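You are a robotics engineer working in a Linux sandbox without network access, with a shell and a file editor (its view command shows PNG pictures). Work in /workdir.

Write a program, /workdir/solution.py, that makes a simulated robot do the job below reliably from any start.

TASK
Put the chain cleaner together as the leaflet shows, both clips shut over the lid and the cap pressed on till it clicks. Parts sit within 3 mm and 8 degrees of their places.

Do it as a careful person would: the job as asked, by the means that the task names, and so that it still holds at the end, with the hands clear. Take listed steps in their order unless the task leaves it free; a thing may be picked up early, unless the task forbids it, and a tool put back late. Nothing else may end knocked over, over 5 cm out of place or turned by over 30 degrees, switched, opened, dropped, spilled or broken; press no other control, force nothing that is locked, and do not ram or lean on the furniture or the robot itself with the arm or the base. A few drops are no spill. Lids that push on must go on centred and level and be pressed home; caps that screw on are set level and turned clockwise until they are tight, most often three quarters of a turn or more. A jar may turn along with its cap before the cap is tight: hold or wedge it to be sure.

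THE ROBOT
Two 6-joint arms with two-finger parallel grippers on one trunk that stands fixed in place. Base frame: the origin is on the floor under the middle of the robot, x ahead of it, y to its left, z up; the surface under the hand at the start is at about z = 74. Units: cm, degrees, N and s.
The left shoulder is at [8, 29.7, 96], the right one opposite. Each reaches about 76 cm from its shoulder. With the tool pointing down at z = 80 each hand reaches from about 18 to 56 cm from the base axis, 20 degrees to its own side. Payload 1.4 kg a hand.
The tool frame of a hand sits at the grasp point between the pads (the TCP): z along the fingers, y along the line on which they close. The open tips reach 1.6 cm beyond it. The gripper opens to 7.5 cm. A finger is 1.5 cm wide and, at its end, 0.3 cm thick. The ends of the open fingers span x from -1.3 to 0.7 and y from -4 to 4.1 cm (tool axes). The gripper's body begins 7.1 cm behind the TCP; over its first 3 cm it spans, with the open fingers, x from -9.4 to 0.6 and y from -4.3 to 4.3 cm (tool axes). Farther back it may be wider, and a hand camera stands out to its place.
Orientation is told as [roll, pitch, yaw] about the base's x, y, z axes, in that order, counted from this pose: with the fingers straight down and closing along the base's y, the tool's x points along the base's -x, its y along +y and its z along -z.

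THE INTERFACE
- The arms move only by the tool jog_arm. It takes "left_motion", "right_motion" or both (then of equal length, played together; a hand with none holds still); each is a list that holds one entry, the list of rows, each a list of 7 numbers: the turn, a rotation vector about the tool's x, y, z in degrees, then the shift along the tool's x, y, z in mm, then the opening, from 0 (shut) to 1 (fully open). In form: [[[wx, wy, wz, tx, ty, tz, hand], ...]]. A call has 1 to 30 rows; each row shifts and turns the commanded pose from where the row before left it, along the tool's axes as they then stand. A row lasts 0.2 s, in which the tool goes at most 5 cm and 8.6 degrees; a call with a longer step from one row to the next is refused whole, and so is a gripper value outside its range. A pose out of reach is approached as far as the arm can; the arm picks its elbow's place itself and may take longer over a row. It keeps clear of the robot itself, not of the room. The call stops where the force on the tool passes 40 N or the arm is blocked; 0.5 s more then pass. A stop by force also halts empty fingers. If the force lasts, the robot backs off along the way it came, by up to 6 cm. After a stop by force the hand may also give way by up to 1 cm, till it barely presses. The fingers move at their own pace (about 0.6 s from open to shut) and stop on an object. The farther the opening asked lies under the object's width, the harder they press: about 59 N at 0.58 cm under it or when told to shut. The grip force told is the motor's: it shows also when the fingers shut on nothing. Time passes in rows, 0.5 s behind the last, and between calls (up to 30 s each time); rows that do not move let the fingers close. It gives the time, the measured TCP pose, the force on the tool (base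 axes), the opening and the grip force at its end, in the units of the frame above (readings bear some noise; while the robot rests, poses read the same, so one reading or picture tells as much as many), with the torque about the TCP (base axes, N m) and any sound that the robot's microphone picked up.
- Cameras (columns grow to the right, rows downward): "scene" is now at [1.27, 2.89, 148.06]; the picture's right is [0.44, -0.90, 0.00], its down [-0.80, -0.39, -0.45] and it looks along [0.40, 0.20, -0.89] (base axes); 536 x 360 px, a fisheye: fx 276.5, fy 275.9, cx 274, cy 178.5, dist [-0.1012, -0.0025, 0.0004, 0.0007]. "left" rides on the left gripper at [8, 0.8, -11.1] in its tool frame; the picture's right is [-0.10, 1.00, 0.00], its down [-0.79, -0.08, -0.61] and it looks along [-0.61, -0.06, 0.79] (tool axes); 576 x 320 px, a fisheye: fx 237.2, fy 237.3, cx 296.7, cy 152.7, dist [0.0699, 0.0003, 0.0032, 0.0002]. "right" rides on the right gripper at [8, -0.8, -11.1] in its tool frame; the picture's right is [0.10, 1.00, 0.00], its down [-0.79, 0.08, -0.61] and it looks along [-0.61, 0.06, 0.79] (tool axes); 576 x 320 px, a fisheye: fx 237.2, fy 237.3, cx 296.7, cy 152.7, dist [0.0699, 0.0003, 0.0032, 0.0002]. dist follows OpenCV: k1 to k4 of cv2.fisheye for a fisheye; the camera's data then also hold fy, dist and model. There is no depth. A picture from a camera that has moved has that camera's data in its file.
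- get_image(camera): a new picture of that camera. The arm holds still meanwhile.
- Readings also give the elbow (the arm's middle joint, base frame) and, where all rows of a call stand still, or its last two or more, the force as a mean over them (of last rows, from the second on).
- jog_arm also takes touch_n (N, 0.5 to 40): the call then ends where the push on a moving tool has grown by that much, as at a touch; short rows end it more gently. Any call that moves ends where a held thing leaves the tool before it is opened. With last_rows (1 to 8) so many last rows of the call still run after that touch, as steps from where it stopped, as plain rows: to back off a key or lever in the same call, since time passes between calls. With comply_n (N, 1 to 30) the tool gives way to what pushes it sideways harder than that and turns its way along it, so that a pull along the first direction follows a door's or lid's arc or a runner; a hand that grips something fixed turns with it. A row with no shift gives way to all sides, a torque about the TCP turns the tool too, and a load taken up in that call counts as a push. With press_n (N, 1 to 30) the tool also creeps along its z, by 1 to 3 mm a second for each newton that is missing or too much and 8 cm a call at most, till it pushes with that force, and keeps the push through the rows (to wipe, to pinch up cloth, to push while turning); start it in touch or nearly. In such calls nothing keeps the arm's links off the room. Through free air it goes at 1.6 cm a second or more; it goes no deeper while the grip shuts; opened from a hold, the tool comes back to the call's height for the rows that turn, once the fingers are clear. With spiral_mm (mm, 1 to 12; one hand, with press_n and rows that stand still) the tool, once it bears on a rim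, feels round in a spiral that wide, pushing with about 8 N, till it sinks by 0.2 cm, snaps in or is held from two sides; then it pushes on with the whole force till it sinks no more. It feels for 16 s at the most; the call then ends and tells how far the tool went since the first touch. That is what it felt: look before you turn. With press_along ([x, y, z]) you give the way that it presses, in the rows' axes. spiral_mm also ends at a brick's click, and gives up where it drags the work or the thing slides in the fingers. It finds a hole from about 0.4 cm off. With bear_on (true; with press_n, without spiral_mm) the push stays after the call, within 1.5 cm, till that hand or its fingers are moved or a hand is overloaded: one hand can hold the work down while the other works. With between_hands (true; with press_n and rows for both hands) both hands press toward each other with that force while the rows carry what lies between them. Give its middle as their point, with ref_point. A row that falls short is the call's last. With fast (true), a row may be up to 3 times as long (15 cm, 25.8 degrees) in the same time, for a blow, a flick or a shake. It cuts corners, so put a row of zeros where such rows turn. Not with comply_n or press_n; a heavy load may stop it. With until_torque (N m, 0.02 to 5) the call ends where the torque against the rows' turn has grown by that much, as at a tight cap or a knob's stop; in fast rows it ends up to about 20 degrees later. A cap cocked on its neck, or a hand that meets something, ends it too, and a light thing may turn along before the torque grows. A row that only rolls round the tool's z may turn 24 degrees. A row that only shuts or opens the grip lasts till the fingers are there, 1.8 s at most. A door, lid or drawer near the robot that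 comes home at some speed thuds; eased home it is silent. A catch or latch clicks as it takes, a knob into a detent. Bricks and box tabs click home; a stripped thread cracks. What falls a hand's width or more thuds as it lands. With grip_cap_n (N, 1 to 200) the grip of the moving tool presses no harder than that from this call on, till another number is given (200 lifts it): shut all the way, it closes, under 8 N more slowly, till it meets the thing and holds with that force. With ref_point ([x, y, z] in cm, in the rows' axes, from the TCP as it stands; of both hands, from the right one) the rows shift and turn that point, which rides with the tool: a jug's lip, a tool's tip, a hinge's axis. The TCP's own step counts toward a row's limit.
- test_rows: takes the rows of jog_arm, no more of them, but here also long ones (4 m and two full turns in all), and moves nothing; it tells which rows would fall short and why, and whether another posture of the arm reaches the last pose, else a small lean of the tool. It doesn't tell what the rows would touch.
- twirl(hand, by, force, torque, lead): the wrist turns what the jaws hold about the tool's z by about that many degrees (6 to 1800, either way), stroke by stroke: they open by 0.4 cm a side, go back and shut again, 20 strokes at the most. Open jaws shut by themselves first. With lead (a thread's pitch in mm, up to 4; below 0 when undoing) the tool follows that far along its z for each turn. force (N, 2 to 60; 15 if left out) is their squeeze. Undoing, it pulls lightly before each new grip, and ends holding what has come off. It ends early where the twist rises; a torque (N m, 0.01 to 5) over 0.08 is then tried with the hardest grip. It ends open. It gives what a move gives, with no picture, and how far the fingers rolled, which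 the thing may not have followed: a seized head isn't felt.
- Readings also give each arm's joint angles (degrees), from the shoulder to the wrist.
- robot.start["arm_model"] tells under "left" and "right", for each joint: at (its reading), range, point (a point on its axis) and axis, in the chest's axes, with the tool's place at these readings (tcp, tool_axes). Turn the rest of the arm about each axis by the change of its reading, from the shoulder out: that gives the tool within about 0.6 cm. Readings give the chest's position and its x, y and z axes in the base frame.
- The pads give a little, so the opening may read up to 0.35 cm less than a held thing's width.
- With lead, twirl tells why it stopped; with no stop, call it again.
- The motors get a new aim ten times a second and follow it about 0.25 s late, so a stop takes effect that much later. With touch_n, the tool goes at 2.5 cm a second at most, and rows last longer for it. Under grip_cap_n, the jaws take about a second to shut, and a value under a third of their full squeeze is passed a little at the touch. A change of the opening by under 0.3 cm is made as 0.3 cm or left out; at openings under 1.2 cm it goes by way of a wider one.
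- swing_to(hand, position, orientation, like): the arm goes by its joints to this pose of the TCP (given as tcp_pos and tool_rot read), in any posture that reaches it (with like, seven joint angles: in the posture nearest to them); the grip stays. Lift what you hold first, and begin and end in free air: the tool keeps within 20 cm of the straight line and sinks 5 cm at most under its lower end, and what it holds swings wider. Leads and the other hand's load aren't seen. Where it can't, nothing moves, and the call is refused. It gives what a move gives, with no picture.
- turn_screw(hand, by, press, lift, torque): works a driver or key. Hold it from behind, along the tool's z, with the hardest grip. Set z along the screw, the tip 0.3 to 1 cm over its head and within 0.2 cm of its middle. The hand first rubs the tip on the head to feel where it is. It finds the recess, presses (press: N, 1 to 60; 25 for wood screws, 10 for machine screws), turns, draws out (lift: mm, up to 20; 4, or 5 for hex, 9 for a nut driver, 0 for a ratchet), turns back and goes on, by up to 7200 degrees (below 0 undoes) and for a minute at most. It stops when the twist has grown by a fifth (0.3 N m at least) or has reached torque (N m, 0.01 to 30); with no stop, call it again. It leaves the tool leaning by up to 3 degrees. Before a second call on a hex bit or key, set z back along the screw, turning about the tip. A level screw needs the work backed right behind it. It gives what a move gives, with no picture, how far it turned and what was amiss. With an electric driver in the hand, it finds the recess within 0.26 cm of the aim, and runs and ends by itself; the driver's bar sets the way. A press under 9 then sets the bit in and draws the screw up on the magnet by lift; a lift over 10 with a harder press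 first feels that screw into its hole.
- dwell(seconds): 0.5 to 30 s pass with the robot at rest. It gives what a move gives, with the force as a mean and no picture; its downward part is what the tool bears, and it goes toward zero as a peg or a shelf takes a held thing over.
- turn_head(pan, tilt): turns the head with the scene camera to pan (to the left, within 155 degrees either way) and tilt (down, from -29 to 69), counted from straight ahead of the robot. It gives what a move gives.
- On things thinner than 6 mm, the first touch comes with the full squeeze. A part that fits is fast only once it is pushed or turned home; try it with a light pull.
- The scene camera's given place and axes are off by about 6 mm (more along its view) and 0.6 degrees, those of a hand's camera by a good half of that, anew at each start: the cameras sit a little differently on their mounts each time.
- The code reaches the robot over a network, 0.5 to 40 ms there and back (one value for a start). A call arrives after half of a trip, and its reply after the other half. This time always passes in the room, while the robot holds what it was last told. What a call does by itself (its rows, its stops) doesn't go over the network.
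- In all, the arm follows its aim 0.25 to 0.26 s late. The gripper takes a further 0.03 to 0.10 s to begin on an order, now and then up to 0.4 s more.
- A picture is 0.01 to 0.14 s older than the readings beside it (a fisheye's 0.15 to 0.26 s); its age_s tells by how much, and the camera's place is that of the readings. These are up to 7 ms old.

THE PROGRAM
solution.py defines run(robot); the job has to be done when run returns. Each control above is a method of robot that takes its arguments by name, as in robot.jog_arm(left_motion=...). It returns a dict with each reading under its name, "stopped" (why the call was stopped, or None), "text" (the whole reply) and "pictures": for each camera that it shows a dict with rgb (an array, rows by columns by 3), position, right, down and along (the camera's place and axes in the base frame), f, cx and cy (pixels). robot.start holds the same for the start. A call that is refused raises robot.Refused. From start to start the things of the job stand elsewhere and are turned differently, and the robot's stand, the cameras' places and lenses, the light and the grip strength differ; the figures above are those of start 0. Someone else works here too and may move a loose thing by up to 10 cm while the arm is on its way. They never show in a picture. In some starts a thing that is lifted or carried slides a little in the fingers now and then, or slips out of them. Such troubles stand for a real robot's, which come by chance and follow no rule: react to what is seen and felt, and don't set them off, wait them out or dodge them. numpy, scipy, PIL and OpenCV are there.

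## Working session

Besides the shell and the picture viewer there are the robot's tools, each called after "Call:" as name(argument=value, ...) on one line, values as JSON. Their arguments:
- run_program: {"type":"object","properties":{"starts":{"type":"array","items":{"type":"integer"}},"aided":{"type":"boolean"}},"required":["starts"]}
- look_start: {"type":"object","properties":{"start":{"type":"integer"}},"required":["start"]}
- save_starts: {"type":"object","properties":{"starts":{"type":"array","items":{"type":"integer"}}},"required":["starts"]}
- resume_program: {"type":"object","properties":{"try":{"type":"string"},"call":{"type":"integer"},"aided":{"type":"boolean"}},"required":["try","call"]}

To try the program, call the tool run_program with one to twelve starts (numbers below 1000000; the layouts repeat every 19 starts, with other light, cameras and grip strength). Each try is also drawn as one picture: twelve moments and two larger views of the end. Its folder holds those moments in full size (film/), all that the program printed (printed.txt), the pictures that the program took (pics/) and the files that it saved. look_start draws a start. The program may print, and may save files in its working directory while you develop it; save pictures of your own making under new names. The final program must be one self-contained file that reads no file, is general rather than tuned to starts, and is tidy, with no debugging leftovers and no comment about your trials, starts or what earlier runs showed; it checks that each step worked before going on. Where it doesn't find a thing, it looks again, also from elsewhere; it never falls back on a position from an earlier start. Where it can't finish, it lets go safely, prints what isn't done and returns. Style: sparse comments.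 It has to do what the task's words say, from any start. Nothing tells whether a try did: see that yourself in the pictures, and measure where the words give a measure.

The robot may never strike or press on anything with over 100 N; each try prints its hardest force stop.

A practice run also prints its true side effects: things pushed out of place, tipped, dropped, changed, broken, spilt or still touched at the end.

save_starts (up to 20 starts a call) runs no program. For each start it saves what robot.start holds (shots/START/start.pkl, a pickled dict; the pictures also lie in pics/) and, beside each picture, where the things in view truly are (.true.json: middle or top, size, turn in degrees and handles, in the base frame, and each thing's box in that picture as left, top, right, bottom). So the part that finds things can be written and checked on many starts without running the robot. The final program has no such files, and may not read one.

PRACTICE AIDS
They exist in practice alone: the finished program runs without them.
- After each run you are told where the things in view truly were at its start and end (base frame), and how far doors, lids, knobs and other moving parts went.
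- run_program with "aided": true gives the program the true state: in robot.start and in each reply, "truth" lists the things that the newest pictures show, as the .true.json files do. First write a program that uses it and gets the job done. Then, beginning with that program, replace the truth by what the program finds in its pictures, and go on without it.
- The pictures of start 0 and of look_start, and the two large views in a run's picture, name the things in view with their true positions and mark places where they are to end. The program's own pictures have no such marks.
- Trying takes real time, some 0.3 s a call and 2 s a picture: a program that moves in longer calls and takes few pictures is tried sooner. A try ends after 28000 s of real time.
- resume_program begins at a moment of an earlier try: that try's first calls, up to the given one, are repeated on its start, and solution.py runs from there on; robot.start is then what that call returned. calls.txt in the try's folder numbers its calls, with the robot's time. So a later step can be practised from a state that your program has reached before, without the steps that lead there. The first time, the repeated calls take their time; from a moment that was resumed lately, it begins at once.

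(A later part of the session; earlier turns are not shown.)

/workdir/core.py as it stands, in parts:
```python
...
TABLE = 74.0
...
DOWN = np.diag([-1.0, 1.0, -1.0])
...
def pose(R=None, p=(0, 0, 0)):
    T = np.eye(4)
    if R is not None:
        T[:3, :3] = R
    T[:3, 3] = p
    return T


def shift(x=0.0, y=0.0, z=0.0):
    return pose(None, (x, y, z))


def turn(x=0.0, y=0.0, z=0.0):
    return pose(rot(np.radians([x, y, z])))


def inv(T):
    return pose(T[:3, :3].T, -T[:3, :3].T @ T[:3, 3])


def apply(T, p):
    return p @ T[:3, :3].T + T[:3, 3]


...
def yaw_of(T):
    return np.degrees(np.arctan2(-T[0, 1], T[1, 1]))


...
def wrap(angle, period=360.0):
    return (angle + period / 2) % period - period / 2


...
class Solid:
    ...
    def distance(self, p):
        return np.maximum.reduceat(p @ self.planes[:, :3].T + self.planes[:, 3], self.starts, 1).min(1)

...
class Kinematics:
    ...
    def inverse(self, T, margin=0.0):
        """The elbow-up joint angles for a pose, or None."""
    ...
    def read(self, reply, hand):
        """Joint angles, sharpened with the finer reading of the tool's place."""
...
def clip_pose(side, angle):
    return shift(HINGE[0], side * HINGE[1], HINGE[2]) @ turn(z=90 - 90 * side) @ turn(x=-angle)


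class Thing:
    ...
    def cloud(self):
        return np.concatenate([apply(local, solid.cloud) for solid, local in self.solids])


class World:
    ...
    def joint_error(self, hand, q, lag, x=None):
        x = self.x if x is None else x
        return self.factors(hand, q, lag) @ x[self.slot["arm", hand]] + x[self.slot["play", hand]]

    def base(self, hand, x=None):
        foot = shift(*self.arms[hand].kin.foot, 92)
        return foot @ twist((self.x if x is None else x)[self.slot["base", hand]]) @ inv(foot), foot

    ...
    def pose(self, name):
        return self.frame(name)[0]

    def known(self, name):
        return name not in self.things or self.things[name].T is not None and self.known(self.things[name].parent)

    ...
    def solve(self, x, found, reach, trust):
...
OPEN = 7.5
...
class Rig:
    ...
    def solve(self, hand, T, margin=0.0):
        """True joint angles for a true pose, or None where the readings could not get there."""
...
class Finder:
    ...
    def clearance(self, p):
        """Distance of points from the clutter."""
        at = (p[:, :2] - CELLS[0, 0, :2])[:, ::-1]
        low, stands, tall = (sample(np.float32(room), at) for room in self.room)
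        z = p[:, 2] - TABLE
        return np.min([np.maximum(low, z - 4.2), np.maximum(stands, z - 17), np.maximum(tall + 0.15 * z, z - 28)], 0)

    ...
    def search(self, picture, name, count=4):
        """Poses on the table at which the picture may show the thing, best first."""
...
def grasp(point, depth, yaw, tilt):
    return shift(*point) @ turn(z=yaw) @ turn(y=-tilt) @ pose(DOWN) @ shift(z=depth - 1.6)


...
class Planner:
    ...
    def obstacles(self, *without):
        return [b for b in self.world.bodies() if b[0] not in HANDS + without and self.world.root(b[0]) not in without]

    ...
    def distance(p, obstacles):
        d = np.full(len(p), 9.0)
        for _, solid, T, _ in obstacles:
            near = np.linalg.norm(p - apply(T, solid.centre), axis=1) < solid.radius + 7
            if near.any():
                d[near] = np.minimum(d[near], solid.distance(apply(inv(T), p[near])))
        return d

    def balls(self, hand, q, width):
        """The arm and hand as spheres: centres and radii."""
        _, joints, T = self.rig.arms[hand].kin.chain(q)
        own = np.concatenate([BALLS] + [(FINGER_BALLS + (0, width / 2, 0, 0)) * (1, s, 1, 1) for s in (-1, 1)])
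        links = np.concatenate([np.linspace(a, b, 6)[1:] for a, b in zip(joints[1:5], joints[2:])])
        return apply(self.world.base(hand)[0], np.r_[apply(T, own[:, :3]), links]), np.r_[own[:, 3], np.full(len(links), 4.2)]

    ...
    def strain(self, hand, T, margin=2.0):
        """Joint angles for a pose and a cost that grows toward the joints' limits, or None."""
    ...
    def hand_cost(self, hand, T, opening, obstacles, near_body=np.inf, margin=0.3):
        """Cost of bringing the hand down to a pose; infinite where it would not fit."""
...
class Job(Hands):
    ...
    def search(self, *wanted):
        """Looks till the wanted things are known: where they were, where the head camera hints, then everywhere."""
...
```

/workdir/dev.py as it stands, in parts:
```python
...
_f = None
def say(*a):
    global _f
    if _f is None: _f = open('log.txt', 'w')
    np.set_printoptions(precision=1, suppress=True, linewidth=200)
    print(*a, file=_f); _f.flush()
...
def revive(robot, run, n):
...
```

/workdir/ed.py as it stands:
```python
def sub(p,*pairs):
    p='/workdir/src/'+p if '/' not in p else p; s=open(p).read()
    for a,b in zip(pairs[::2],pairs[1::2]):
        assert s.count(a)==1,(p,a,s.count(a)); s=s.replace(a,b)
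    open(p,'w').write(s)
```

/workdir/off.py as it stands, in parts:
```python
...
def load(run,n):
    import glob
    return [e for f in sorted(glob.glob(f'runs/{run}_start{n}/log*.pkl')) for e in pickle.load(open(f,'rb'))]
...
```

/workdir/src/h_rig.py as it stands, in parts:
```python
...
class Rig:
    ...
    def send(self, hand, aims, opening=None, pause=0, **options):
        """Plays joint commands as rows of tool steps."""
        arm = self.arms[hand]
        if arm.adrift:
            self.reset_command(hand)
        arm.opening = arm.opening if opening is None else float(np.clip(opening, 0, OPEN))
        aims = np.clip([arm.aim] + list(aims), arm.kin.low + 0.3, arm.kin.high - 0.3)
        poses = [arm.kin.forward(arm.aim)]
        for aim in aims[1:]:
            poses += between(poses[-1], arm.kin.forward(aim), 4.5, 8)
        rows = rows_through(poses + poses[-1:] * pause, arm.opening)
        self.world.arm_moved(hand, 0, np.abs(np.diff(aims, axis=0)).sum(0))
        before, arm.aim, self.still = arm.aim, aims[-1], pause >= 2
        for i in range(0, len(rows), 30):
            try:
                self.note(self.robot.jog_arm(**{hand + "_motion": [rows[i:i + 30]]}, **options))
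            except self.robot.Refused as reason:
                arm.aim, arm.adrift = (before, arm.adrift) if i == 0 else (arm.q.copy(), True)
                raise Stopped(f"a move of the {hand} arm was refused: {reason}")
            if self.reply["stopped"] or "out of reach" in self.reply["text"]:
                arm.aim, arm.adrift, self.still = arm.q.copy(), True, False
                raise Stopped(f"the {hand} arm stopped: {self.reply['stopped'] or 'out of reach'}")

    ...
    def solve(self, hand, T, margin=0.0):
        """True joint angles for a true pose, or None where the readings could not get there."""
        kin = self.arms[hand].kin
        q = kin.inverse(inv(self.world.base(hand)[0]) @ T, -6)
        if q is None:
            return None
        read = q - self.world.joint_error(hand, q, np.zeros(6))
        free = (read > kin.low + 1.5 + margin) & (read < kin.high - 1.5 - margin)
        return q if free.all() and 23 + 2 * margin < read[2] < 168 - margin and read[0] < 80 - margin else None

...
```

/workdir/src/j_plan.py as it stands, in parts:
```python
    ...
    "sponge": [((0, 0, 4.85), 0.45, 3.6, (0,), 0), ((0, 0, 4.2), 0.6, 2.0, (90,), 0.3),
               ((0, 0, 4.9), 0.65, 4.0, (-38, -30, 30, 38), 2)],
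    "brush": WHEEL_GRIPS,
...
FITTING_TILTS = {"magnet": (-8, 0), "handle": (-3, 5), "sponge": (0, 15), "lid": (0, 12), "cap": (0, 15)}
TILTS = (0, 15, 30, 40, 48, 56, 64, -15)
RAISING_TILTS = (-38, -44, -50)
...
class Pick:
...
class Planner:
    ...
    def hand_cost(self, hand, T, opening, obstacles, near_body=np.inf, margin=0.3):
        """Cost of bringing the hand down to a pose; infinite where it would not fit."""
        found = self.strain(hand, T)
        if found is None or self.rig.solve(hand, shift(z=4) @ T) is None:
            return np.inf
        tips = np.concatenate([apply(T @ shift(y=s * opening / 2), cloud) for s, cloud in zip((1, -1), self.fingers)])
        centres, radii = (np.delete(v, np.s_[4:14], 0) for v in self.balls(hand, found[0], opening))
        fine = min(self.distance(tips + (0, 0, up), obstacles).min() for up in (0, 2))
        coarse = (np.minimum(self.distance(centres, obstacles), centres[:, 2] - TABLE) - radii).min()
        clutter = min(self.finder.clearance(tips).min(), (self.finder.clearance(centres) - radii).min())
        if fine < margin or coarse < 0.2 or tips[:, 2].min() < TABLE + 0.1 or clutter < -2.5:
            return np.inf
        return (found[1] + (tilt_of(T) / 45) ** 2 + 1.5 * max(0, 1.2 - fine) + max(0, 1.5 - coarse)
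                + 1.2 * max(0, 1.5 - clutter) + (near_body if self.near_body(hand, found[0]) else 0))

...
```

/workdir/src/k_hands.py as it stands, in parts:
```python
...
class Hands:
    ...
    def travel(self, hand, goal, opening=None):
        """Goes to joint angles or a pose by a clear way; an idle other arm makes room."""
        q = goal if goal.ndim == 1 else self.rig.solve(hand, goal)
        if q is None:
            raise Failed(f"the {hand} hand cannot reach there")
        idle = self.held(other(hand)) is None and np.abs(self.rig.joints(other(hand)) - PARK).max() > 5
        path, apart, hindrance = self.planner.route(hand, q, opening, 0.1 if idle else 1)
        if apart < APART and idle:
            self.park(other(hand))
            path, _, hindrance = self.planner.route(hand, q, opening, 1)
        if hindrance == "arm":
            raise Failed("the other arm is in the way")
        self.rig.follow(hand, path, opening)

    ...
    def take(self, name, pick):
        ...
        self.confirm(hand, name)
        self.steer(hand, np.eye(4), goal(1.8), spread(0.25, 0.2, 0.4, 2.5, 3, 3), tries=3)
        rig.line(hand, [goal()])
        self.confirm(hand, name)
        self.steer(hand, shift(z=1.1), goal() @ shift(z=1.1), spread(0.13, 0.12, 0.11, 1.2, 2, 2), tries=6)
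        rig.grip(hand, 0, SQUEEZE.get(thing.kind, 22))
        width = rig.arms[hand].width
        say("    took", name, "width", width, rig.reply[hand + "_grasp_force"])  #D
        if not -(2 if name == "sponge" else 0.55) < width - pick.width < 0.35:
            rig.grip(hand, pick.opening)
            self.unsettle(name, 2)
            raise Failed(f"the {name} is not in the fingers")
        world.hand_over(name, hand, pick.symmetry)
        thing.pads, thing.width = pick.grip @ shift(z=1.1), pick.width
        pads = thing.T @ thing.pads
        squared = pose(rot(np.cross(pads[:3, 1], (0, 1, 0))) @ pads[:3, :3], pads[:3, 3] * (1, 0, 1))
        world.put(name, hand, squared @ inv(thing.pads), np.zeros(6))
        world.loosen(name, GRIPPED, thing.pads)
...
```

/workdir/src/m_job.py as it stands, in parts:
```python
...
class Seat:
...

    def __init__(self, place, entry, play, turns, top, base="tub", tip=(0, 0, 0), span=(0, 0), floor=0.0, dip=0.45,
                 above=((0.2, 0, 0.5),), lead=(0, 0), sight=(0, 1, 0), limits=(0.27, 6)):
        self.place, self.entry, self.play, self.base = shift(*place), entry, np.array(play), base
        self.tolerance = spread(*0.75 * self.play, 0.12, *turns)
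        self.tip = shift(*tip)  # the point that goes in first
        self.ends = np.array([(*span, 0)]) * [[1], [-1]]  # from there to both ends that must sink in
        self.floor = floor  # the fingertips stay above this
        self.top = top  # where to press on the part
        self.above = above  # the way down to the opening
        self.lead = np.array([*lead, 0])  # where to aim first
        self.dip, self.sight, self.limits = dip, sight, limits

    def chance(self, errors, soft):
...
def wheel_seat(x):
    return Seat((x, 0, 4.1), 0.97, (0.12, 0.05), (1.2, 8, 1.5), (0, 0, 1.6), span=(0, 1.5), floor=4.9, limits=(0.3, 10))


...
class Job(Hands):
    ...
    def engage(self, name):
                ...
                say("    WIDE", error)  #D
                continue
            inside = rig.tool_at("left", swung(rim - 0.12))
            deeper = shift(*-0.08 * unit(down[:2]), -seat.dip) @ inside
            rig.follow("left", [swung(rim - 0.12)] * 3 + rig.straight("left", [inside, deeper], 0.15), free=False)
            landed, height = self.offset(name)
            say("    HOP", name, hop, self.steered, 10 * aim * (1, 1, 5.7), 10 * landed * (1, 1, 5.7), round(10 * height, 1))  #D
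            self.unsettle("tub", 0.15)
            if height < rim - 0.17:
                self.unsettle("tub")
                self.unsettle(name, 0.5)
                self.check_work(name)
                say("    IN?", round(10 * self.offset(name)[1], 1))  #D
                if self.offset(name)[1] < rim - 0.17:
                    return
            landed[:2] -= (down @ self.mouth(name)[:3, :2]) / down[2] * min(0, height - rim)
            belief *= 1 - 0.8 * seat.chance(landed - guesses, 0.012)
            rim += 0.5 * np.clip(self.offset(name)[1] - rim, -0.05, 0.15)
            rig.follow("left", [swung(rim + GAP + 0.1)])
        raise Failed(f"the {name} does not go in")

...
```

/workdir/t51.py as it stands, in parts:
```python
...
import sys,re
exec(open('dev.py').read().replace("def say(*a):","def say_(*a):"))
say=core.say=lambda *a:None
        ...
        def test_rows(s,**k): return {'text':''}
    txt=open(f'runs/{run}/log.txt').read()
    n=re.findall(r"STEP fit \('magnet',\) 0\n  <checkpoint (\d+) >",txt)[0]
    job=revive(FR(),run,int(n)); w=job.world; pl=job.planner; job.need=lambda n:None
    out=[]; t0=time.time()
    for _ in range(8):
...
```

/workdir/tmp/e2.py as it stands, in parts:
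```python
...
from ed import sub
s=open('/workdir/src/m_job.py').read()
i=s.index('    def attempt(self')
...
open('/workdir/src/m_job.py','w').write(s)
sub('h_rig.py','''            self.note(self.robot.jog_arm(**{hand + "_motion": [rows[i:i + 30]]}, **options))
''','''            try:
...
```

```bash
cd /workdir && export OMP_NUM_THREADS=1 OPENBLAS_NUM_THREADS=1 && cat > rv.py <<'EOF'
from off import *
import sys,re
exec(open('dev.py').read().replace("def say(*a):","def say_(*a):"))
say=core.say=lambda *a:None
core.checkpoint=lambda *a:None
def rv(run,st,pat,k=0):
    run=f'{run}_start{st}'
    class FR:
        start=pickle.load(open(f'shots/{int(st)%19}/start.pkl','rb')); Refused=Exception
        def test_rows(s,**k): return {'text':''}
    n=pat if isinstance(pat,int) else int(re.findall(pat+r"[^\n]*\n  <checkpoint (\d+) ",open(f'runs/{run}/log.txt').read())[k])
    return revive(FR(),run,n)
EOF
cat > t52.py <<'EOF'
from rv import *
job=rv('038',39,r"STEP fit \('sponge"); w=job.world; pl=job.planner; rig=job.rig
S=w.pose('sponge'); print(S[:3,3],yaw_of(S)); obs=pl.obstacles('sponge')
for z,depth in ((4.9,.65),(4.6,.6),(4.6,.2),(4.2,.6)):
  print(z,depth)
  for tilt in (40,48,56,64,70):
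    row=[]
    for az in range(-50,41,10):
        T=shift(*S[:3,3])@grasp((0,0,z),depth,az,tilt)
        row.append('  -- ' if pl.strain('left',T) is None else '%5.1f'%pl.hand_cost('left',T,5.7,obs,1.5))
    print('  ',tilt,*row)
job=rv('038',40,r"STEP shut_clip"); w=job.world; pl=job.planner; rig=job.rig
kin=rig.arms['left'].kin; print(kin.low,kin.high,kin.foot); tub=w.pose('tub'); print(tub[:3,3],yaw_of(tub))
for side in (1,-1):
  finger=shift(0, side * OPEN / 2, 1.1)
  def lip(angle, lean, out=0.0, back=0.0):
    point = apply(clip_pose(side, angle), np.array([0, 0.6, 2.26]))
    return tub @ shift(1.3, *point[1:]) @ turn(x=-side * lean) @ pose(DOWN) @ shift(0, side * out, -back)
  for a in ((80,48,.7,4),(80,48,.5,0),(80,44,.5,0),(80,40,.5,0),(65,45),(50,38)):
    T=lip(*a)@inv(finger); q=kin.inverse(inv(w.base('left')[0])@T,-10); print(side,a,q,None if q is None else q-w.joint_error('left',q,np.zeros(6)),rig.solve('left',T) is not None)
EOF
python3 t52.py
```

```text
[77.094 20.682 74.001] 50.22560196394608
4.9 0.65
   40   --    --    --    --    --    --    --    --    --    -- 
   48   --    --    --    --    --    --    --    --    --    -- 
   56   --    --    --    --    --    --    --    --    --    -- 
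   64   --    --    inf   inf   inf   inf   7.8   --    --    -- 
   70   --    inf   inf   inf   inf   inf   inf   inf   --    -- 
4.6 0.6
   40   --    --    --    --    --    --    --    --    --    -- 
   48   --    --    --    --    --    --    --    --    --    -- 
   56   --    --    --    --    --    --    --    --    --    -- 
   64   --    --    inf   inf   inf   inf   8.1   --    --    -- 
   70   --    inf   inf   inf   inf   inf   inf   inf   --    -- 
4.6 0.2
   40   --    --    --    --    --    --    --    --    --    -- 
   48   --    --    --    --    --    --    --    --    --    -- 
   56   --    --    --    --    inf   inf   --    --    --    -- 
   64   --    --    inf   inf   inf   inf   7.8   7.6   --    -- 
   70   --    inf   inf   inf   inf   inf   inf   inf   --    -- 
4.2 0.6
   40   --    --    --    --    --    --    --    --    --    -- 
   48   --    --    --    --    --    --    --    --    --    -- 
   56   --    --    --    --    --    --    --    --    --    -- 
   64   --    --    inf   inf   inf   inf   inf   --    --    -- 
   70   --    inf   inf   inf   inf   inf   inf   inf   --    -- 
[-148.  -88.    2.  -88.    2. -118.] [173. 118. 175.  88. 178. 118.] [ 6.01 29.99]
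[39.17  17.353 74.011] -24.509893454371714
1 (80, 48, 0.7, 4) [ -2.249  65.069  55.602  86.444  49.017 -36.559] [ -5.155  64.342  55.702  90.809  45.449 -35.121] False
1 (80, 48, 0.5, 0) [  1.22   62.942  65.675  75.71   47.511 -32.37 ] [ -1.685  62.232  65.772  80.039  43.942 -30.932] True
1 (80, 44, 0.5, 0) [  2.428  59.901  69.523  71.223  50.488 -29.112] [ -0.478  59.2    69.621  75.511  46.92  -27.674] True
1 (80, 40, 0.5, 0) [  3.713  57.192  72.919  67.236  53.615 -26.123] [  0.807  56.5    73.018  71.486  50.047 -24.685] True
1 (65, 45) [  2.581  59.119  69.17   72.875  49.561 -29.334] [ -0.324  58.42   69.268  77.168  45.992 -27.896] True
1 (50, 38) [  5.141  53.77   74.905  66.648  55.027 -23.829] [  2.235  53.088  75.004  70.873  51.458 -22.391] True
-1 (80, 48, 0.7, 4) [ 46.96   59.678  66.263  78.051 133.19   31.629] [ 44.055  58.975  66.362  82.376 129.622  33.067] True
-1 (80, 48, 0.5, 0) [ 43.231  58.718  74.113  67.84  134.608  26.841] [ 40.325  58.029  74.21   72.123 131.04   28.279] True
-1 (80, 44, 0.5, 0) [ 41.959  56.099  77.085  64.034 131.401  23.605] [ 39.054  55.419  77.183  68.277 127.832  25.043] True
-1 (80, 40, 0.5, 0) [ 40.609  53.776  79.686  60.716 128.06   20.661] [ 37.703  53.104  79.784  64.923 124.491  22.099] True
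-1 (65, 45) [ 41.806  55.255  76.761  65.61  132.363  23.769] [ 38.9    54.576  76.859  69.858 128.794  25.207] True
-1 (50, 38) [ 39.127  50.583  81.065  60.592 126.513  18.338] [ 36.221  49.919  81.165  64.775 122.944  19.776] True
```

```bash
cd /workdir && export OMP_NUM_THREADS=1 OPENBLAS_NUM_THREADS=1 && cat > t53.py <<'EOF'
from rv import *
def why(pl,hand,T,opening,obstacles):
    found = pl.strain(hand, T)
    if found is None: return '      --      '
    if pl.rig.solve(hand, shift(z=4) @ T) is None: return '     up--     '
    tips = np.concatenate([apply(T @ shift(y=s * opening / 2), cloud) for s, cloud in zip((1, -1), pl.fingers)])
    centres, radii = (np.delete(v, np.s_[4:14], 0) for v in pl.balls(hand, found[0], opening))
    d=pl.distance(centres, obstacles)-radii; t=centres[:,2]-TABLE-radii
    clutter = min(pl.finder.clearance(tips).min(), (pl.finder.clearance(centres) - radii).min())
    return 'o%4.1f t%4.1f/%d c%4.1f e%2.0f|'%(d.min(),t.min(),t.argmin(),clutter,found[0][2])
for run,st in (('038',39),('037',20)):
  job=rv(run,st,r"STEP fit \('sponge"); w=job.world; pl=job.planner; rig=job.rig
  S=w.pose('sponge'); print(S[:3,3],yaw_of(S)); obs=pl.obstacles('sponge')
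  for z,depth in ((4.9,.65),(4.8,.2)):
    print(z,depth)
    for tilt in (52,56,60,64,68):
      print('  ',tilt,*[why(pl,'left',shift(*S[:3,3])@grasp((0,0,z),depth,az,tilt),5.7,obs) for az in range(-30,21,10)])
EOF
python3 t53.py; grep -v "stops so far" runs/037_start20/log.txt | awk '/STEP fit \(.sponge/ {c++} c>=1' | grep -v "identify\|checkpoint" | cut -c1-150 | head -14; grep -h "out of reach" runs/03[5-8]*/log.txt | grep -v FAILED | cut -c1-260 | head -5
```

```text
[77.094 20.682 74.001] 50.22560196394608
4.9 0.65
   52       --             --             --             --             --             --      
   56       --             --             --             --             --             --      
   60       --       o 3.8 t 1.7/0 c-5.1 e36| o 3.8 t 1.7/0 c-4.1 e40| o 3.6 t 1.7/0 c-3.1 e39| o 1.9 t 1.7/0 c-2.3 e30|       --      
   64 o 3.8 t 0.6/0 c-6.1 e37| o 3.8 t 0.6/0 c-4.9 e46| o 3.8 t 0.6/0 c-3.9 e49| o 3.6 t 0.6/0 c-3.3 e48| o 2.0 t 0.6/0 c-2.4 e42|       --      
   68 o 3.8 t-0.4/0 c-6.0 e45| o 3.8 t-0.4/0 c-4.8 e52| o 3.8 t-0.4/0 c-4.1 e55| o 3.8 t-0.4/0 c-3.3 e54| o 2.1 t-0.4/0 c-2.4 e49| o 0.9 t-0.4/0 c-1.5 e37|
4.8 0.2
   52       --             --             --             --             --             --      
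   56       --             --       o 3.8 t 2.9/0 c-4.1 e31| o 3.3 t 2.9/0 c-3.1 e28|       --             --      
   60 o 3.8 t 1.8/0 c-6.0 e27| o 3.8 t 1.8/0 c-4.9 e40| o 3.8 t 1.8/0 c-3.9 e44| o 3.3 t 1.8/0 c-3.1 e42| o 1.6 t 1.8/0 c-2.3 e35|       --      
   64 o 3.8 t 0.7/0 c-6.0 e40| o 3.8 t 0.7/0 c-4.7 e49| o 3.8 t 0.7/0 c-3.9 e52| o 3.3 t 0.7/0 c-3.1 e51| o 1.7 t 0.7/0 c-2.3 e45| o 0.4 t 0.7/0 c-1.5 e31|
   68 o 3.8 t-0.4/0 c-5.9 e48| o 3.8 t-0.4/0 c-4.7 e55| o 3.8 t-0.4/0 c-3.8 e58| o 3.5 t-0.4/0 c-3.2 e57| o 1.8 t-0.4/0 c-2.3 e52| o 0.5 t-0.4/0 c-1.6 e41|
[76.864 20.629 74.001] 50.528673000760286
4.9 0.65
   52       --             --             --             --             --             --      
   56       --             --       o 3.8 t 2.8/0 c-3.1 e28|       --             --             --      
   60       --       o 3.8 t 1.7/0 c-4.2 e38| o 3.8 t 1.7/0 c-3.2 e42| o 3.5 t 1.7/0 c-2.5 e41| o 1.8 t 1.7/0 c-1.9 e33|       --      
   64 o 3.8 t 0.6/0 c-5.6 e38| o 3.8 t 0.6/0 c-4.4 e47| o 3.8 t 0.6/0 c-3.3 e50| o 3.6 t 0.6/0 c-2.6 e49| o 1.9 t 0.6/0 c-1.8 e44| o 0.7 t 0.6/0 c-1.1 e29|
   68 o 3.8 t-0.4/0 c-5.8 e46| o 3.8 t-0.4/0 c-4.5 e53| o 3.8 t-0.4/0 c-3.4 e56| o 3.7 t-0.4/0 c-2.7 e55| o 2.1 t-0.4/0 c-1.9 e50| o 0.8 t-0.4/0 c-1.1 e39|
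4.8 0.2
   52       --             --             --             --             --             --      
   56       --             --       o 3.8 t 2.9/0 c-3.1 e34| o 3.2 t 2.9/0 c-2.4 e32|       --             --      
   60 o 3.8 t 1.8/0 c-5.5 e30| o 3.8 t 1.8/0 c-4.2 e42| o 3.8 t 1.8/0 c-3.2 e45| o 3.2 t 1.8/0 c-2.5 e44| o 1.5 t 1.8/0 c-1.7 e37|       --      
   64 o 3.8 t 0.7/0 c-5.7 e42| o 3.8 t 0.7/0 c-4.4 e50| o 3.8 t 0.7/0 c-3.3 e53| o 3.3 t 0.7/0 c-2.6 e52| o 1.6 t 0.7/0 c-1.7 e47| o 0.3 t 0.7/0 c-1.1 e34|
   68 o 3.8 t-0.4/0 c-5.7 e49| o 3.8 t-0.4/0 c-4.4 e56| o 3.8 t-0.4/0 c-3.4 e59| o 3.4 t-0.4/0 c-2.6 e58| o 1.7 t-0.4/0 c-1.7 e53| o 0.4 t-0.4/0 c-1.2 e43|
STEP fit ('sponge',) 0
  move sponge left 8.9 [44.   3.5] 30
      route right -7.1 35 4.4
      route left -0.0 32 38.2
      [153] l sponge 0.95 err [3.4 4.3 0. ] 2.1
      [155] l sponge 0.95 err [3.2 4.5 0. ] 3.2
      [160] l sponge 0.88 err [3.2 4.5 0. ] 3.4
    took sponge width 2.8 8.2
      [168] l sponge 0.25 err [3.1 5.  0. ] 3.8
      [170] l sponge 0.30 err [2.9 5.2 0.2] 3.8
      [172] l sponge 0.31 err [ 3.6 -0.2  3. ] 3.0
    set down 0.27 0.4
      [177] l sponge 0.90 tub 0.87 err [3.7 0.8 0. ] 3.1
      [180] l sponge 0.94 tub 0.90 err [3.3 0.6 0. ] 1.4
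    raise Failed(f"the {name} is out of reach")
<run_path>.Failed: the sponge is out of reach
   [121] jog_arm None left hand out of reach, approached as far as the arm can: row 17 (row 17: the arm would meet the robot's body; short by 0.4 cm and 1.0 degrees)
   [148] jog_arm None left hand out of reach, approached as far as the arm can: row 4 (row 4: the arm would meet the robot's body; short by 2.1 cm and 0.0 degrees)
   [350] jog_arm None right hand out of reach, approached as far as the arm can: row 28 (row 28: the arm would meet the other arm; short by 0.7 cm and 1.0 degrees)
```

```bash
cd /workdir && export OMP_NUM_THREADS=1 OPENBLAS_NUM_THREADS=1 && cat > t54.py <<'EOF'
from rv import *
def mapim(job):
    f=job.finder; w=job.world; s=5
    im=np.zeros(f.bare.shape+(3,),np.uint8); im[f.seen]=60; im[f.bare]=(120,170,200)
    for r,c in zip(f.room,((0,160,0),(255,0,0),(0,0,255))): im[r<0]=c
    im=cv2.resize(im,None,fx=s,fy=s,interpolation=cv2.INTER_NEAREST)
    for n,t in w.things.items():
        if w.known(n):
            for p in apply(w.pose(n),t.cloud()): cv2.circle(im,(int((p[1]+50.5)*s),int((p[0]-9.5)*s)),1,(255,255,255),-1)
    return im[::-1,::-1]
if __name__=='__main__':
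    job=rv('038',39,r"STEP fit \('sponge")
    a=mapim(job); b=cv2.imread('shots/1/pics/000_scene.png') 
    import glob; b=cv2.imread(sorted(glob.glob('runs/038_start39/pics/*scene.png'))[1]); b=cv2.resize(b,(596,400))
    cv2.imwrite('tmp/s.png',np.hstack([a,b]))
EOF
python3 t54.py
```

```text
(no output)
```

View /workdir/tmp/s.png

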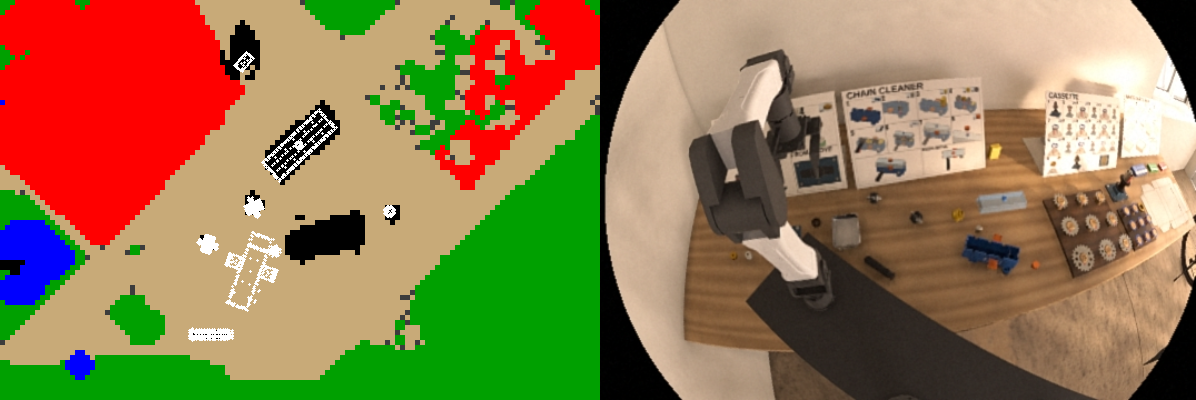

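```bash
cd /workdir && export OMP_NUM_THREADS=1 OPENBLAS_NUM_THREADS=1 && cat > e1.py <<'EOF'
from ed import sub
sub('j_plan.py','(-38, -30, 30, 38), 2)','range(10, 175, 5), 2)','48, 56, 64, -15','48, 56, 60, 64, -15','clutter < -2.5','clutter < -3')
sub('k_hands.py','''        if not -(2 if name == "sponge" else 0.55) < width - pick.width < 0.35:
''','''        skew = wrap(yaw_of(pick.grip) - 90, 180)
        if name == "sponge" and 3 < abs(skew) < 70 and 0.8 < width < 1.8:  # it has turned its narrow way between the pads
            pick = Pick(0, hand, pick.symmetry @ turn(z=skew), turn(z=-skew) @ pick.grip, 2.0)
        if not -(2.2 if name == "sponge" else 0.55) < width - pick.width < 0.35:
''','self.rig.solve(hand, goal)\n','self.rig.solve(hand, goal, -7)\n')
sub('h_rig.py','arm.kin.low + 0.3, arm.kin.high - 0.3','arm.kin.low + 0.7, arm.kin.high - 0.7','@ T, -6)','@ T, -12)')
EOF
python3 e1.py; ./build.sh; cat > seg.sh <<'EOF'
#!/bin/bash
# seg.sh RUN START 'failure text' before after : log around the first such line
grep -v "stops so far\|identify\|checkpoint\|  view\|  route" runs/$1_start$2/log.txt | grep -m1 -B$4 -A$5 "$3" | cut -c1-${6:-150}
EOF
chmod +x seg.sh; ./seg.sh 038 25 "brush 2 jams" 34 0; ./seg.sh 038 40 "brush 1 jams" 34 0
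```

```text
      [310] l brush 2 0.51 err [ 0.1 -6.1 -0.2] -0.7
      [312] l brush 2 0.51 tub 0.72 rel.err [-0.3 -0.3  0.8] 0.1 true [ 3.8  1.  39. ] y0 t40
      [321] l brush 2 0.51 tub 0.74 rel.err [-0.2 -0.4  0.6] 0.1 true [ 3.8  1.  39. ] y0 t40
      [322] r brush 2 0.73 tub 0.77 rel.err [ 0.2 -0.3  0.1] 0.1 true [ 3.8  1.  39. ] y0 t40
      [324] l brush 2 0.49 tub 0.69 rel.err [-0.5 -1.1 -0.4] 0.1 true [ 2.9  0.7 14. ] y0 t40
      [325] r brush 2 0.71 tub 0.79 rel.err [-0.3 -1.1 -0.4] 0.1 true [ 2.9  0.7 14. ] y0 t40
      [327] l brush 2 0.46 tub 0.70 rel.err [-0.6 -0.9  0. ] 0.3 true [ 1.9  0.4 12. ] y0 t40
      MOVED brush 2 0.52 
      [328] r brush 2 0.65 tub 0.81 rel.err [ 0.5 -0.9  0.2] 0.2 true [ 1.9  0.4 12. ] y0 t40
    HOP brush 2 0 4 [0. 0. 0.] [-0.1 -0.1  0.1] -2.3
      [334] l brush 2 0.50 tub 0.68 rel.err [-0.6 -1.  -0.2] 0.1 true [ 0.  -0.3  7. ] y0 t41
      [335] r brush 2 0.79 tub 0.76 rel.err [-0.5 -1.  -0. ] 0.1 true [ 0.  -0.3  7. ] y0 t41
    IN? -2.7
    DOWN 0 0.7 0.94 [-1.1, 0.2, 1.0]
      [337] l brush 2 0.40 tub 0.66 rel.err [-0.6 -0.3 -1.1] 2.2 true [ 0.  -0.3  7. ] y-2 t41
      [338] r brush 2 0.72 tub 0.74 rel.err [-0.5 -0.3 -0.7] 2.3 true [ 0.  -0.3  7. ] y-2 t41
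    DOWN 1 0.63 0.85 [5.3, -2.5, 4.6]
      [340] l brush 2 0.45 tub 0.70 rel.err [-0.7 -0.3 -0.9] 2.3 true [ 0.  -0.3  7. ] y-2 t41
      [341] r brush 2 0.72 tub 0.76 rel.err [-0.6 -0.3 -0.7] 2.3 true [ 0.  -0.3  7. ] y-2 t41
    DOWN 2 0.64 0.84 [-0.4, -0.7, 4.3]
      [343] l brush 2 0.37 tub 0.65 rel.err [-0.9 -0.4 -0.7] 2.3 true [ 0.  -0.3  7. ] y-2 t41
      [344] r brush 2 0.74 tub 0.77 rel.err [-0.7 -0.3 -0.6] 2.3 true [ 0.  -0.3  7. ] y-2 t41
    DOWN 3 0.64 0.84 [1.5, -1.1, 5.2]
      [346] l brush 2 0.39 tub 0.65 rel.err [-1.  -0.4 -0.7] 2.3 true [ 0.  -0.3  7. ] y-2 t41
      [347] r brush 2 0.84 tub 0.76 rel.err [-0.9 -0.4 -0.5] 2.3 true [ 0.  -0.3  7. ] y-2 t41
    DOWN 4 0.66 0.84 [-1.5, 0.4, 4.4]
      [349] l brush 2 0.39 tub 0.66 rel.err [-1.  -0.4 -0.6] 2.3 true [ 0.  -0.3  7. ] y-2 t41
      [350] r brush 2 0.80 tub 0.75 rel.err [-0.9 -0.4 -0.6] 2.3 true [ 0.  -0.3  7. ] y-2 t41
    DOWN 5 0.65 0.83 [-4.8, 1.7, 3.8]
      [352] l brush 2 0.42 tub 0.65 rel.err [-1.  -0.5 -0.7] 2.3 true [ 0.  -0.3  7. ] y-2 t41
      [353] r brush 2 0.82 tub 0.76 rel.err [-0.9 -0.5 -0.6] 2.3 true [ 0.  -0.3  7. ] y-2 t41
    DOWN 6 0.65 0.83 [-2.5, 1.5, 4.9]
      [355] l brush 2 0.47 tub 0.69 rel.err [-0.6 -0.4 -0.4] 2.1 true [ 0.  -0.3  7. ] y-2 t41
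      [356] r brush 2 0.74 tub 0.76 rel.err [-0.6 -0.4 -0.5] 2.1 true [ 0.  -0.3  7. ] y-2 t41
  FAILED the brush 2 jams
      [230] l brush 1 0.74 err [12.9 -4.5  0.4] -2.1
      [232] l brush 1 0.73 err [12.7 -5.  -0.2] -2.1
      [234] l brush 1 0.45 tub 0.75 rel.err [0.4 1.6 0.3] 0.1 true [ 3.4  1.5 42. ] y0 t0
      [239] l brush 1 0.43 tub 0.73 rel.err [0.3 1.7 0.4] 0.1 true [ 3.4  1.5 42. ] y0 t0
      [240] r brush 1 0.87 tub 0.79 rel.err [0.6 1.6 0.1] 0.1 true [ 3.4  1.5 42. ] y0 t0
      [242] l brush 1 0.37 tub 0.92 rel.err [ 1.1  1.6 -0.1] 0.4 true [-1.7  0.8 12. ] y0 t1
      [243] r brush 1 0.91 tub 0.82 rel.err [1.1 1.6 0. ] 0.4 true [-1.7  0.8 12. ] y0 t1
      [246] l brush 1 0.38 tub 0.73 rel.err [ 0.7  1.4 -0.4] 0.4 true [ 1.5  0.9 12. ] y-1 t0
      [247] r brush 1 0.89 tub 0.80 rel.err [ 0.6  1.4 -0.4] 0.4 true [ 1.5  0.9 12. ] y-1 t0
    HOP brush 1 0 0 [0. 0. 0.] [-0.4  0.7 -0.6] -2.4
      [249] l brush 1 0.39 tub 0.92 rel.err [0.7 2.1 0.4] 0.8 true [-0.7  1.1  7. ] y-1 t1
      [250] r brush 1 0.90 tub 0.83 rel.err [0.9 1.9 0.2] 0.7 true [-0.7  1.1  7. ] y-1 t1
    IN? -2.5
    DOWN 0 0.72 0.77 [-0.7, 0.2, 0.9]
      [252] l brush 1 0.34 tub 0.89 rel.err [ 0.3  1.2 -0.2] 0.5 true [0.2 1.5 6. ] y0 t3
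      [253] r brush 1 0.89 tub 0.82 rel.err [0.2 1.1 0.1] 0.4 true [0.2 1.5 6. ] y0 t3
    DOWN 1 0.61 0.65 [6.9, -2.6, 3.2]
      [255] l brush 1 0.37 tub 0.91 rel.err [1.1 1.6 0.1] 0.5 true [-0.7  1.1  6. ] y0 t3
      [256] r brush 1 0.91 tub 0.79 rel.err [1.1 1.5 0.1] 0.4 true [-0.7  1.1  6. ] y0 t3
    DOWN 2 0.61 0.65 [3.1, -1.5, 5.8]
      [258] l brush 1 0.34 tub 0.92 rel.err [1.1 1.5 0.1] 0.4 true [-0.7  1.1  6. ] y0 t3
      [259] r brush 1 0.91 tub 0.80 rel.err [1.1 1.4 0.1] 0.3 true [-0.7  1.1  6. ] y0 t3
    DOWN 3 0.61 0.65 [3.1, -0.9, 5.7]
      [261] l brush 1 0.36 tub 0.93 rel.err [1.1 1.6 0.1] 0.3 true [-0.7  1.1  6. ] y0 t3
      [262] r brush 1 0.92 tub 0.84 rel.err [1.1 1.5 0.2] 0.2 true [-0.7  1.1  6. ] y0 t3
    DOWN 4 0.62 0.65 [3.2, -1.4, 4.7]
      [264] l brush 1 0.34 tub 0.92 rel.err [1.1 1.5 0.1] 0.2 true [-0.7  1.1  6. ] y0 t3
      [265] r brush 1 0.92 tub 0.83 rel.err [1.  1.4 0.2] 0.1 true [-0.7  1.1  6. ] y0 t3
    DOWN 5 0.63 0.65 [1.8, -0.7, 5.0]
      [267] l brush 1 0.32 tub 0.95 rel.err [1.  1.4 0.2] 0.2 true [-0.7  1.1  6. ] y0 t3
      [268] r brush 1 0.89 tub 0.77 rel.err [1.  1.4 0.2] 0.2 true [-0.7  1.1  6. ] y0 t3
    DOWN 6 0.63 0.65 [0.5, -0.9, 5.7]
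      [270] l brush 1 0.37 tub 0.94 rel.err [1.  1.3 0.1] 0.0 true [-0.7  1.1  6. ] y0 t3
      [271] r brush 1 0.91 tub 0.79 rel.err [1.  1.4 0.2] 0.1 true [-0.7  1.1  6. ] y0 t3
  FAILED the brush 1 jams
```

```bash
cd /workdir && cat > hops.py <<'EOF'
import sys,re,glob
pat=sys.argv[1]
for run in sys.argv[2:]:
  for f in sorted(glob.glob(f'runs/{run}_start*/log.txt')):
    out='';cur=None
    for l in open(f):
        if l.startswith('STEP'): cur=re.search(pat,l); out+=' | ' if cur else ''
        elif cur and 'HOP' in l: out+=' h'+l.split()[-1]
        elif cur and 'DOWN' in l: out+=' '+l.split()[2].lstrip('0')
        elif cur and 'FAILED' in l: out+=' F'
        elif cur and 'PRESS' in l: out+=' P'
    print(f.split('/')[1][9:],out)
EOF
python3 hops.py 'brush|paddle' 037 038
```

```text
20  |  h-5.5 .41 -0.01 |  h-6.1 .38 .13 |  h-3.6 .6 .5 .5 .51 .52
23  |  h-5.5 .43 .03 |  h-4.9 .47 .02 |  h-7.2 .25 .03
24  |  h-6.4 .34 .07 |  h-5.5 .39 .01 |  h-4.2 .53 .24 .05
26 
27  |  h-6.6 .29 .02 |  h-6.7 .31 -0.0 |  h-5.9 .39 .07
28  |  h-6.6 .36 .06 |  h-6.0 .35 .04 |  h-7.4 .24 .05
29  |  h-6.8 .31 .37 .08 |  h-6.7 .31 .36 -0.0 |  h-4.0 .56 .16 .01
33  |  h-5.0 .46 .02 |  h-5.8 .41 .03 |  h-4.2 .51 .01
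34  |  h-7.9 .19 .1 |  h-5.3 .45 .03 |  h-5.2 .47 .01
35 
36  |  h-5.6 .41 .32 .17 .18 |  h-4.9 .5 .16 |  h-6.2 .33 .16 .14
37  |  h-6.2 .37 .12 |  h-7.8 .2 .04 |  h-4.8 .52 .01
21  |  h-8.9 .12 |  h-6.3 .33 .07 |  h-5.7 .39 .18
22  |  h-6.3 .32 .05 |  h-8.8 .12 |  h-6.7 .32 -0.01
25  |  h-6.5 .32 .02 |  h-7.9 .18 .02 |  h-2.3 .7 .63 .64 .64 .66 .65 .65 F F |  h-6.4 .37 .06
26  |  h-6.6 .34 .11 |  h-6.3 .4 -0.02 |  h-5.0 .48 .02
30  |  h-7.3 .25 .08 |  h-6.0 .37 .01 |  h-3.9 .6 .12
31  |  h-6.5 .34 .05 |  h-6.4 .36 .26 |  h-6.0 .37 -0.01
32  |  h-6.6 .3 .03 |  h-6.2 .4 .03 |  h-5.1 .47 .05
35  |  h-6.1 .38 .06 |  h-3.8 .51 .09 |  h-4.0 .57 .07
37  |  h-6.9 .29 .15 .03 |  h-5.8 .38 .03 |  h-4.1 .56 -0.02
38  |  h-6.1 .39 .1 |  h-4.8 .48 .08 |  h-7.7 .17 -0.01
39 
40  |  h-2.4 .72 .61 .61 .61 .62 .63 .63 F |  h-4.9 .46 .29 .09 |  h-5.8 .4 .03 |  h-5.7 .39 .05
```

```bash
cd /workdir && cat > e1.py <<'EOF'
from ed import sub
sub('m_job.py','floor=0.0, dip=0.45,\n','floor=0.0, dip=0.45, sunk=0.17,\n','''        self.dip, self.sight, self.limits = dip, sight, limits
''','''        self.dip, self.sunk, self.sight, self.limits = dip, sunk, sight, limits
''','floor=4.9, limits','floor=4.9, sunk=0.31, limits','if height < rim - 0.17','if height < rim - seat.sunk','[1] < rim - 0.17','[1] < rim - seat.sunk')
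EOF
python3 e1.py; ./seg.sh 038 30 "lid does not sit" 14 8; echo; ./seg.sh 038 35 "lid does not sit" 14 8; echo; ./seg.sh 038 26 "FAILED" 5 22;  python3 hops.py 'magnet|sponge|handle|cap' 038
```

```text
    LEVEL 2 heel [ 0.4 -1.3 -2.6] rot [1.  0.1 0.6] high -3.0 [0.2, 0.8, -0.4]
    DOWN 0 0.25 6.44 [0.2, 0.8, -0.4]
      [489] l lid 0.92 err [-1.  12.3 -0.4] 1.8
      [490] r lid 0.92 tub 0.88 rel.err [ 0.4  2.5 -0.6] 0.7 true [-0.4 -0.6  1. ] y0 t1
    DOWN 1 0.06 6.22 [1.2, -0.4, 0.3]
      [493] l lid 0.85 tub 0.66 rel.err [0.3 0.4 0.1] 0.5 true [-0.4 -0.6  1. ] y0 t1
      [494] r lid 0.92 tub 0.66 rel.err [ 0.4  0.4 -0.4] 0.5 true [-0.4 -0.6  1. ] y0 t1
    SEATED lid [0.3 0.1 0.5] 0.2
      [498] l lid 0.67 tub 0.32 rel.err [ 0.4  0.3 -0.4] 0.5 true [-0.4 -0.6  1. ] y0 t1
      [499] r lid 0.92 tub 0.81 rel.err [ 0.4  0.3 -0.3] 0.5 true [-0.4 -0.6  1. ] y0 t1
    PRESS 20 [-4.1, 0.5, 22.7] [ 3.1  1.  -0.4] 
      [512] l lid 0.86 tub 0.63 rel.err [-0.3  0.4  1.4] 0.8 true [ 0.5 -0.2 -0. ] y0 t0
      [513] r lid 0.85 tub 0.82 rel.err [-0.3  0.1 -1.3] 0.9 true [ 0.5 -0.2 -0. ] y0 t0
    SEATED lid [ 0.3 -0.4 -1.3] 1.4
  FAILED the lid does not sit right
STEP fit ('lid',) 1
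      [519] l lid 0.78 tub 0.58 rel.err [ 0.  0. -1.] -0.1 true [ 0.5 -0.2 -0. ] y0 t0
      [520] r lid 0.91 tub 0.87 rel.err [-0.3 -0.  -0.7] 0.1 true [ 0.5 -0.2 -0. ] y0 t0
    SEATED lid [ 0.3 -0.1 -0.8] 0.4
STEP shut_clip (1,) 0
      [532] l lid 0.90 tub 0.95 rel.err [-0.4  0.1 -0.8] -0.0 true [ 0.5 -0.2 -0. ] y0 t0
      [534] l lid 0.83 tub 0.95 rel.err [-0.4  0.1 -0.8] -0.0 true [ 0.5 -0.2 -0. ] y0 t0
      [536] l lid 0.84 tub 0.95 rel.err [-0.4  0.1  0.3] -0.0 true [ 0.5 -0.2 -1. ] y0 t0

    LEVEL 0 heel [ 0.6 -0.6 -2.5] rot [ 1.3  0.4 -0.2] high -3.1 [1.3, -0.1, -1.4]
    DOWN 0 0.24 6.18 [1.3, -0.1, -1.4]
      [444] l lid 0.94 err [-2.7 -0.5  1. ] 1.0
      [445] r lid 0.95 tub 0.91 rel.err [-1.3 -0.2  0.3] 0.4 true [ 0.6  0.4 -0. ] y0 t1
    DOWN 1 0.07 6.02 [-0.1, 0.1, 0.2]
      [448] l lid 0.87 tub 0.56 rel.err [-0.8 -0.4  0.5] 0.1 true [ 0.6  0.4 -0. ] y0 t1
      [449] r lid 0.96 tub 0.90 rel.err [-1.1 -0.5  0.5] 0.3 true [ 0.6  0.4 -0. ] y0 t1
    SEATED lid [-0.3 -0.1  0.5] 0.5
      [453] l lid 0.78 tub 0.61 rel.err [-1.  -0.5  0.6] 0.3 true [ 0.6  0.4 -0. ] y0 t1
      [454] r lid 0.96 tub 0.90 rel.err [-1.  -0.6  0.6] 0.3 true [ 0.6  0.4 -0. ] y0 t1
    PRESS 20 [-2.3, 2.0, 24.4] [ 2.2  0.1 -2.3] 
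      [467] l lid 0.98 tub 0.62 rel.err [-0.9 -0.6  2.2] 0.3 true [ 0.6  0.4 -1. ] y0 t0
      [468] r lid 0.97 tub 0.90 rel.err [-0.6 -0.6  1.1] 0.1 true [ 0.6  0.4 -1. ] y0 t0
    SEATED lid [ 0.2 -0.7  0.1] 1.5
  FAILED the lid does not sit right
STEP fit ('lid',) 1
      [473] l lid 0.91 tub 0.62 rel.err [-0.3 -0.5  0.8] -0.1 true [ 0.6  0.4 -1. ] y0 t0
      [474] r lid 0.97 tub 0.90 rel.err [-0.6 -0.6  0.7] 0.0 true [ 0.6  0.4 -1. ] y0 t0
    SEATED lid [ 0.1 -0.4 -0.3] 1.2
STEP shut_clip (1,) 0
      [482] l lid 0.97 tub 0.95 rel.err [-0.7 -0.5  0.5] -0.1 true [ 0.6  0.4 -1. ] y0 t0
      [484] l lid 0.92 tub 0.93 rel.err [-0.6 -0.5  0.5] -0.1 true [ 0.6  0.4 -1. ] y0 t0
      [486] l lid 0.90 tub 0.95 rel.err [-0.7 -0.5  0.5] -0.1 true [ 0.6  0.4 -1. ] y0 t0

      [273] l sponge 0.77 tub 0.64 rel.err [-0.  -0.5 -0.6] 0.2 true [-0.1  0.6  2.5] y0 t0
      [274] r sponge 0.65 tub 0.84 rel.err [-0.1 -0.5 -0.6] 0.3 true [-0.1  0.6  2.5] y0 t0
    DOWN 2 0.19 -0.04 [0.1, 0.2, -1.6]
    WEDGED 3.16
   [276] jog_arm stopped in row 2 (left hand): the held thing left the tool; the commanded pose is now the measured one stopped in row 2 (left hand): 
  FAILED the left arm stopped: stopped in row 2 (left hand): the held thing left the tool; the commanded pose is now the measured one
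      MOVED sponge 0.66 
      [287] l sponge 0.94 err [ 7.6 -8.1 -0.7] 0.2
    set down -0.01 0.3
      [292] l sponge 0.82 brush 1 0.73 err [ 7.1 -6.5 -0. ] -0.9
STEP fit ('sponge',) 1
      [294] l sponge 0.89 brush 1 0.74 err [ 7.4 -7.1 -0. ] -0.8
      [296] l sponge 0.84 brush 1 0.70 err [ 7.6 -7.  -0. ] -0.6
      [298] l sponge 0.80 brush 1 0.73 err [ 7.6 -7.1 -0. ] -0.6
    took sponge width 2.48 8.5
      [301] l sponge 0.86 err [ 6.7 -7.  -0.6] -0.5
      [303] l sponge 0.94 err [ 7.  -7.5 -1.2] -0.6
      MOVED sponge 0.76 
      [305] l sponge 0.95 tub 0.72 rel.err [ 3.  -0.5 -4. ] 0.6 true [-5.1 -0.1 76.5] y0 t1
      [314] l sponge 0.95 tub 0.72 rel.err [ 3.1 -0.6 -4.1] 0.7 true [-5.1 -0.1 76.5] y0 t1
      MOVED sponge 0.54 
      [315] r sponge 0.68 tub 0.89 rel.err [ 0.8 -0.6  0.4] 0.8 true [-5.1 -0.1 76.5] y0 t1
      MOVED tub 0.24 
      [317] l sponge 0.86 tub 0.76 rel.err [ 0.  -0.1 -0.2] 0.1 true [-3.1  0.2 48.5] y0 t0
      [318] r sponge 0.69 tub 0.87 rel.err [ 0.1 -0.1 -0.2] 0.2 true [-3.1  0.2 48.5] y0 t0
      [320] l sponge 0.96 tub 0.79 rel.err [ 0.4 -0.5 -0.6] 0.2 true [-3.3  1.2 36.5] y0 t0
      [321] r sponge 0.66 tub 0.84 rel.err [ 0.5 -0.5 -0.7] 0.2 true [-3.3  1.2 36.5] y0 t0
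      [324] l sponge 0.90 tub 0.80 rel.err [ 0.1 -0.2 -0.4] -0.0 true [ 0.8  0.8 36.5] y0 t0
21  |  h-7.2 .33 .26 .25 |  h-5.2 2.7 1.7 .76 .61 .44 |  h-0.9 h-4.5 1.97 .92 .11 |  h-5.7 .06 P P
22  |  F |  h-7.6 .33 .09 |  h-5.8 2.66 1.57 .62 .18 |  h-5.8 1.79 .79 .06 |  h-6.9 -0.02 P P
25  |  h-5.4 .52 .11 |  h-6.3 2.58 1.54 .61 .48 .46 |  h-5.0 1.9 .83 .13 |  h-5.4 .13 P P
26  |  h-0.0 h-5.5 .51 .12 |  h-0.4 h-0.7 h-0.8 h-0.8 h-8.6 2.38 1.27 .19 F |  h-0.3 h-0.6 h-7.0 2.55 1.29 .17 |  h-5.7 1.87 .73 .2 .2 |  F |  h-5.6 .04 P P
30  |  h-6.8 .38 .08 |  h-4.4 2.84 1.61 .89 .28 |  h-0.8 h-5.1 1.87 .78 .14 |  h-5.0 .1 P P
31  |  h-6.5 .47 .1 |  h-6.4 2.58 1.41 .73 .24 .26 |  h-1.4 h-5.8 1.8 .71 .11 |  h-4.5 .2 -0.03 P
32  |  h-0.5 h-6.5 .41 .08 |  h-1.4 h-1.3 h-1.3 h-4.9 2.82 1.8 .89 .6 |  h-5.4 1.85 .8 .13 |  h-6.5 -0.03 P P
35  |  h-4.8 .55 .11 |  h-5.2 2.72 1.49 .54 .05 |  h-4.0 2.01 1.03 .12 |  h-5.0 .17 -0.02 P P
37  |  h-7.2 .31 .19 .2 |  h-5.3 2.72 1.74 .71 .4 |  h-1.4 h-4.8 1.91 .8 .09 |  h-4.8 .17 -0.03 P P
38  |  h-6.4 .38 .15 .15 |  h-6.3 2.59 1.34 .23 |  h-6.3 1.75 .69 .1 |  h-5.9 .02 P P
39  |  F |  h-7.9 .25 .08 |  F |  F |  F |  F |  F |  F |  F |  F |  F
40  |  h0.5 h-5.9 .46 .22 .22 |  h-5.3 2.71 1.56 .58 .39 |  h-1.6 h-1.5 h-1.4 h-1.2 h-5.1 1.9 .91 .08
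```

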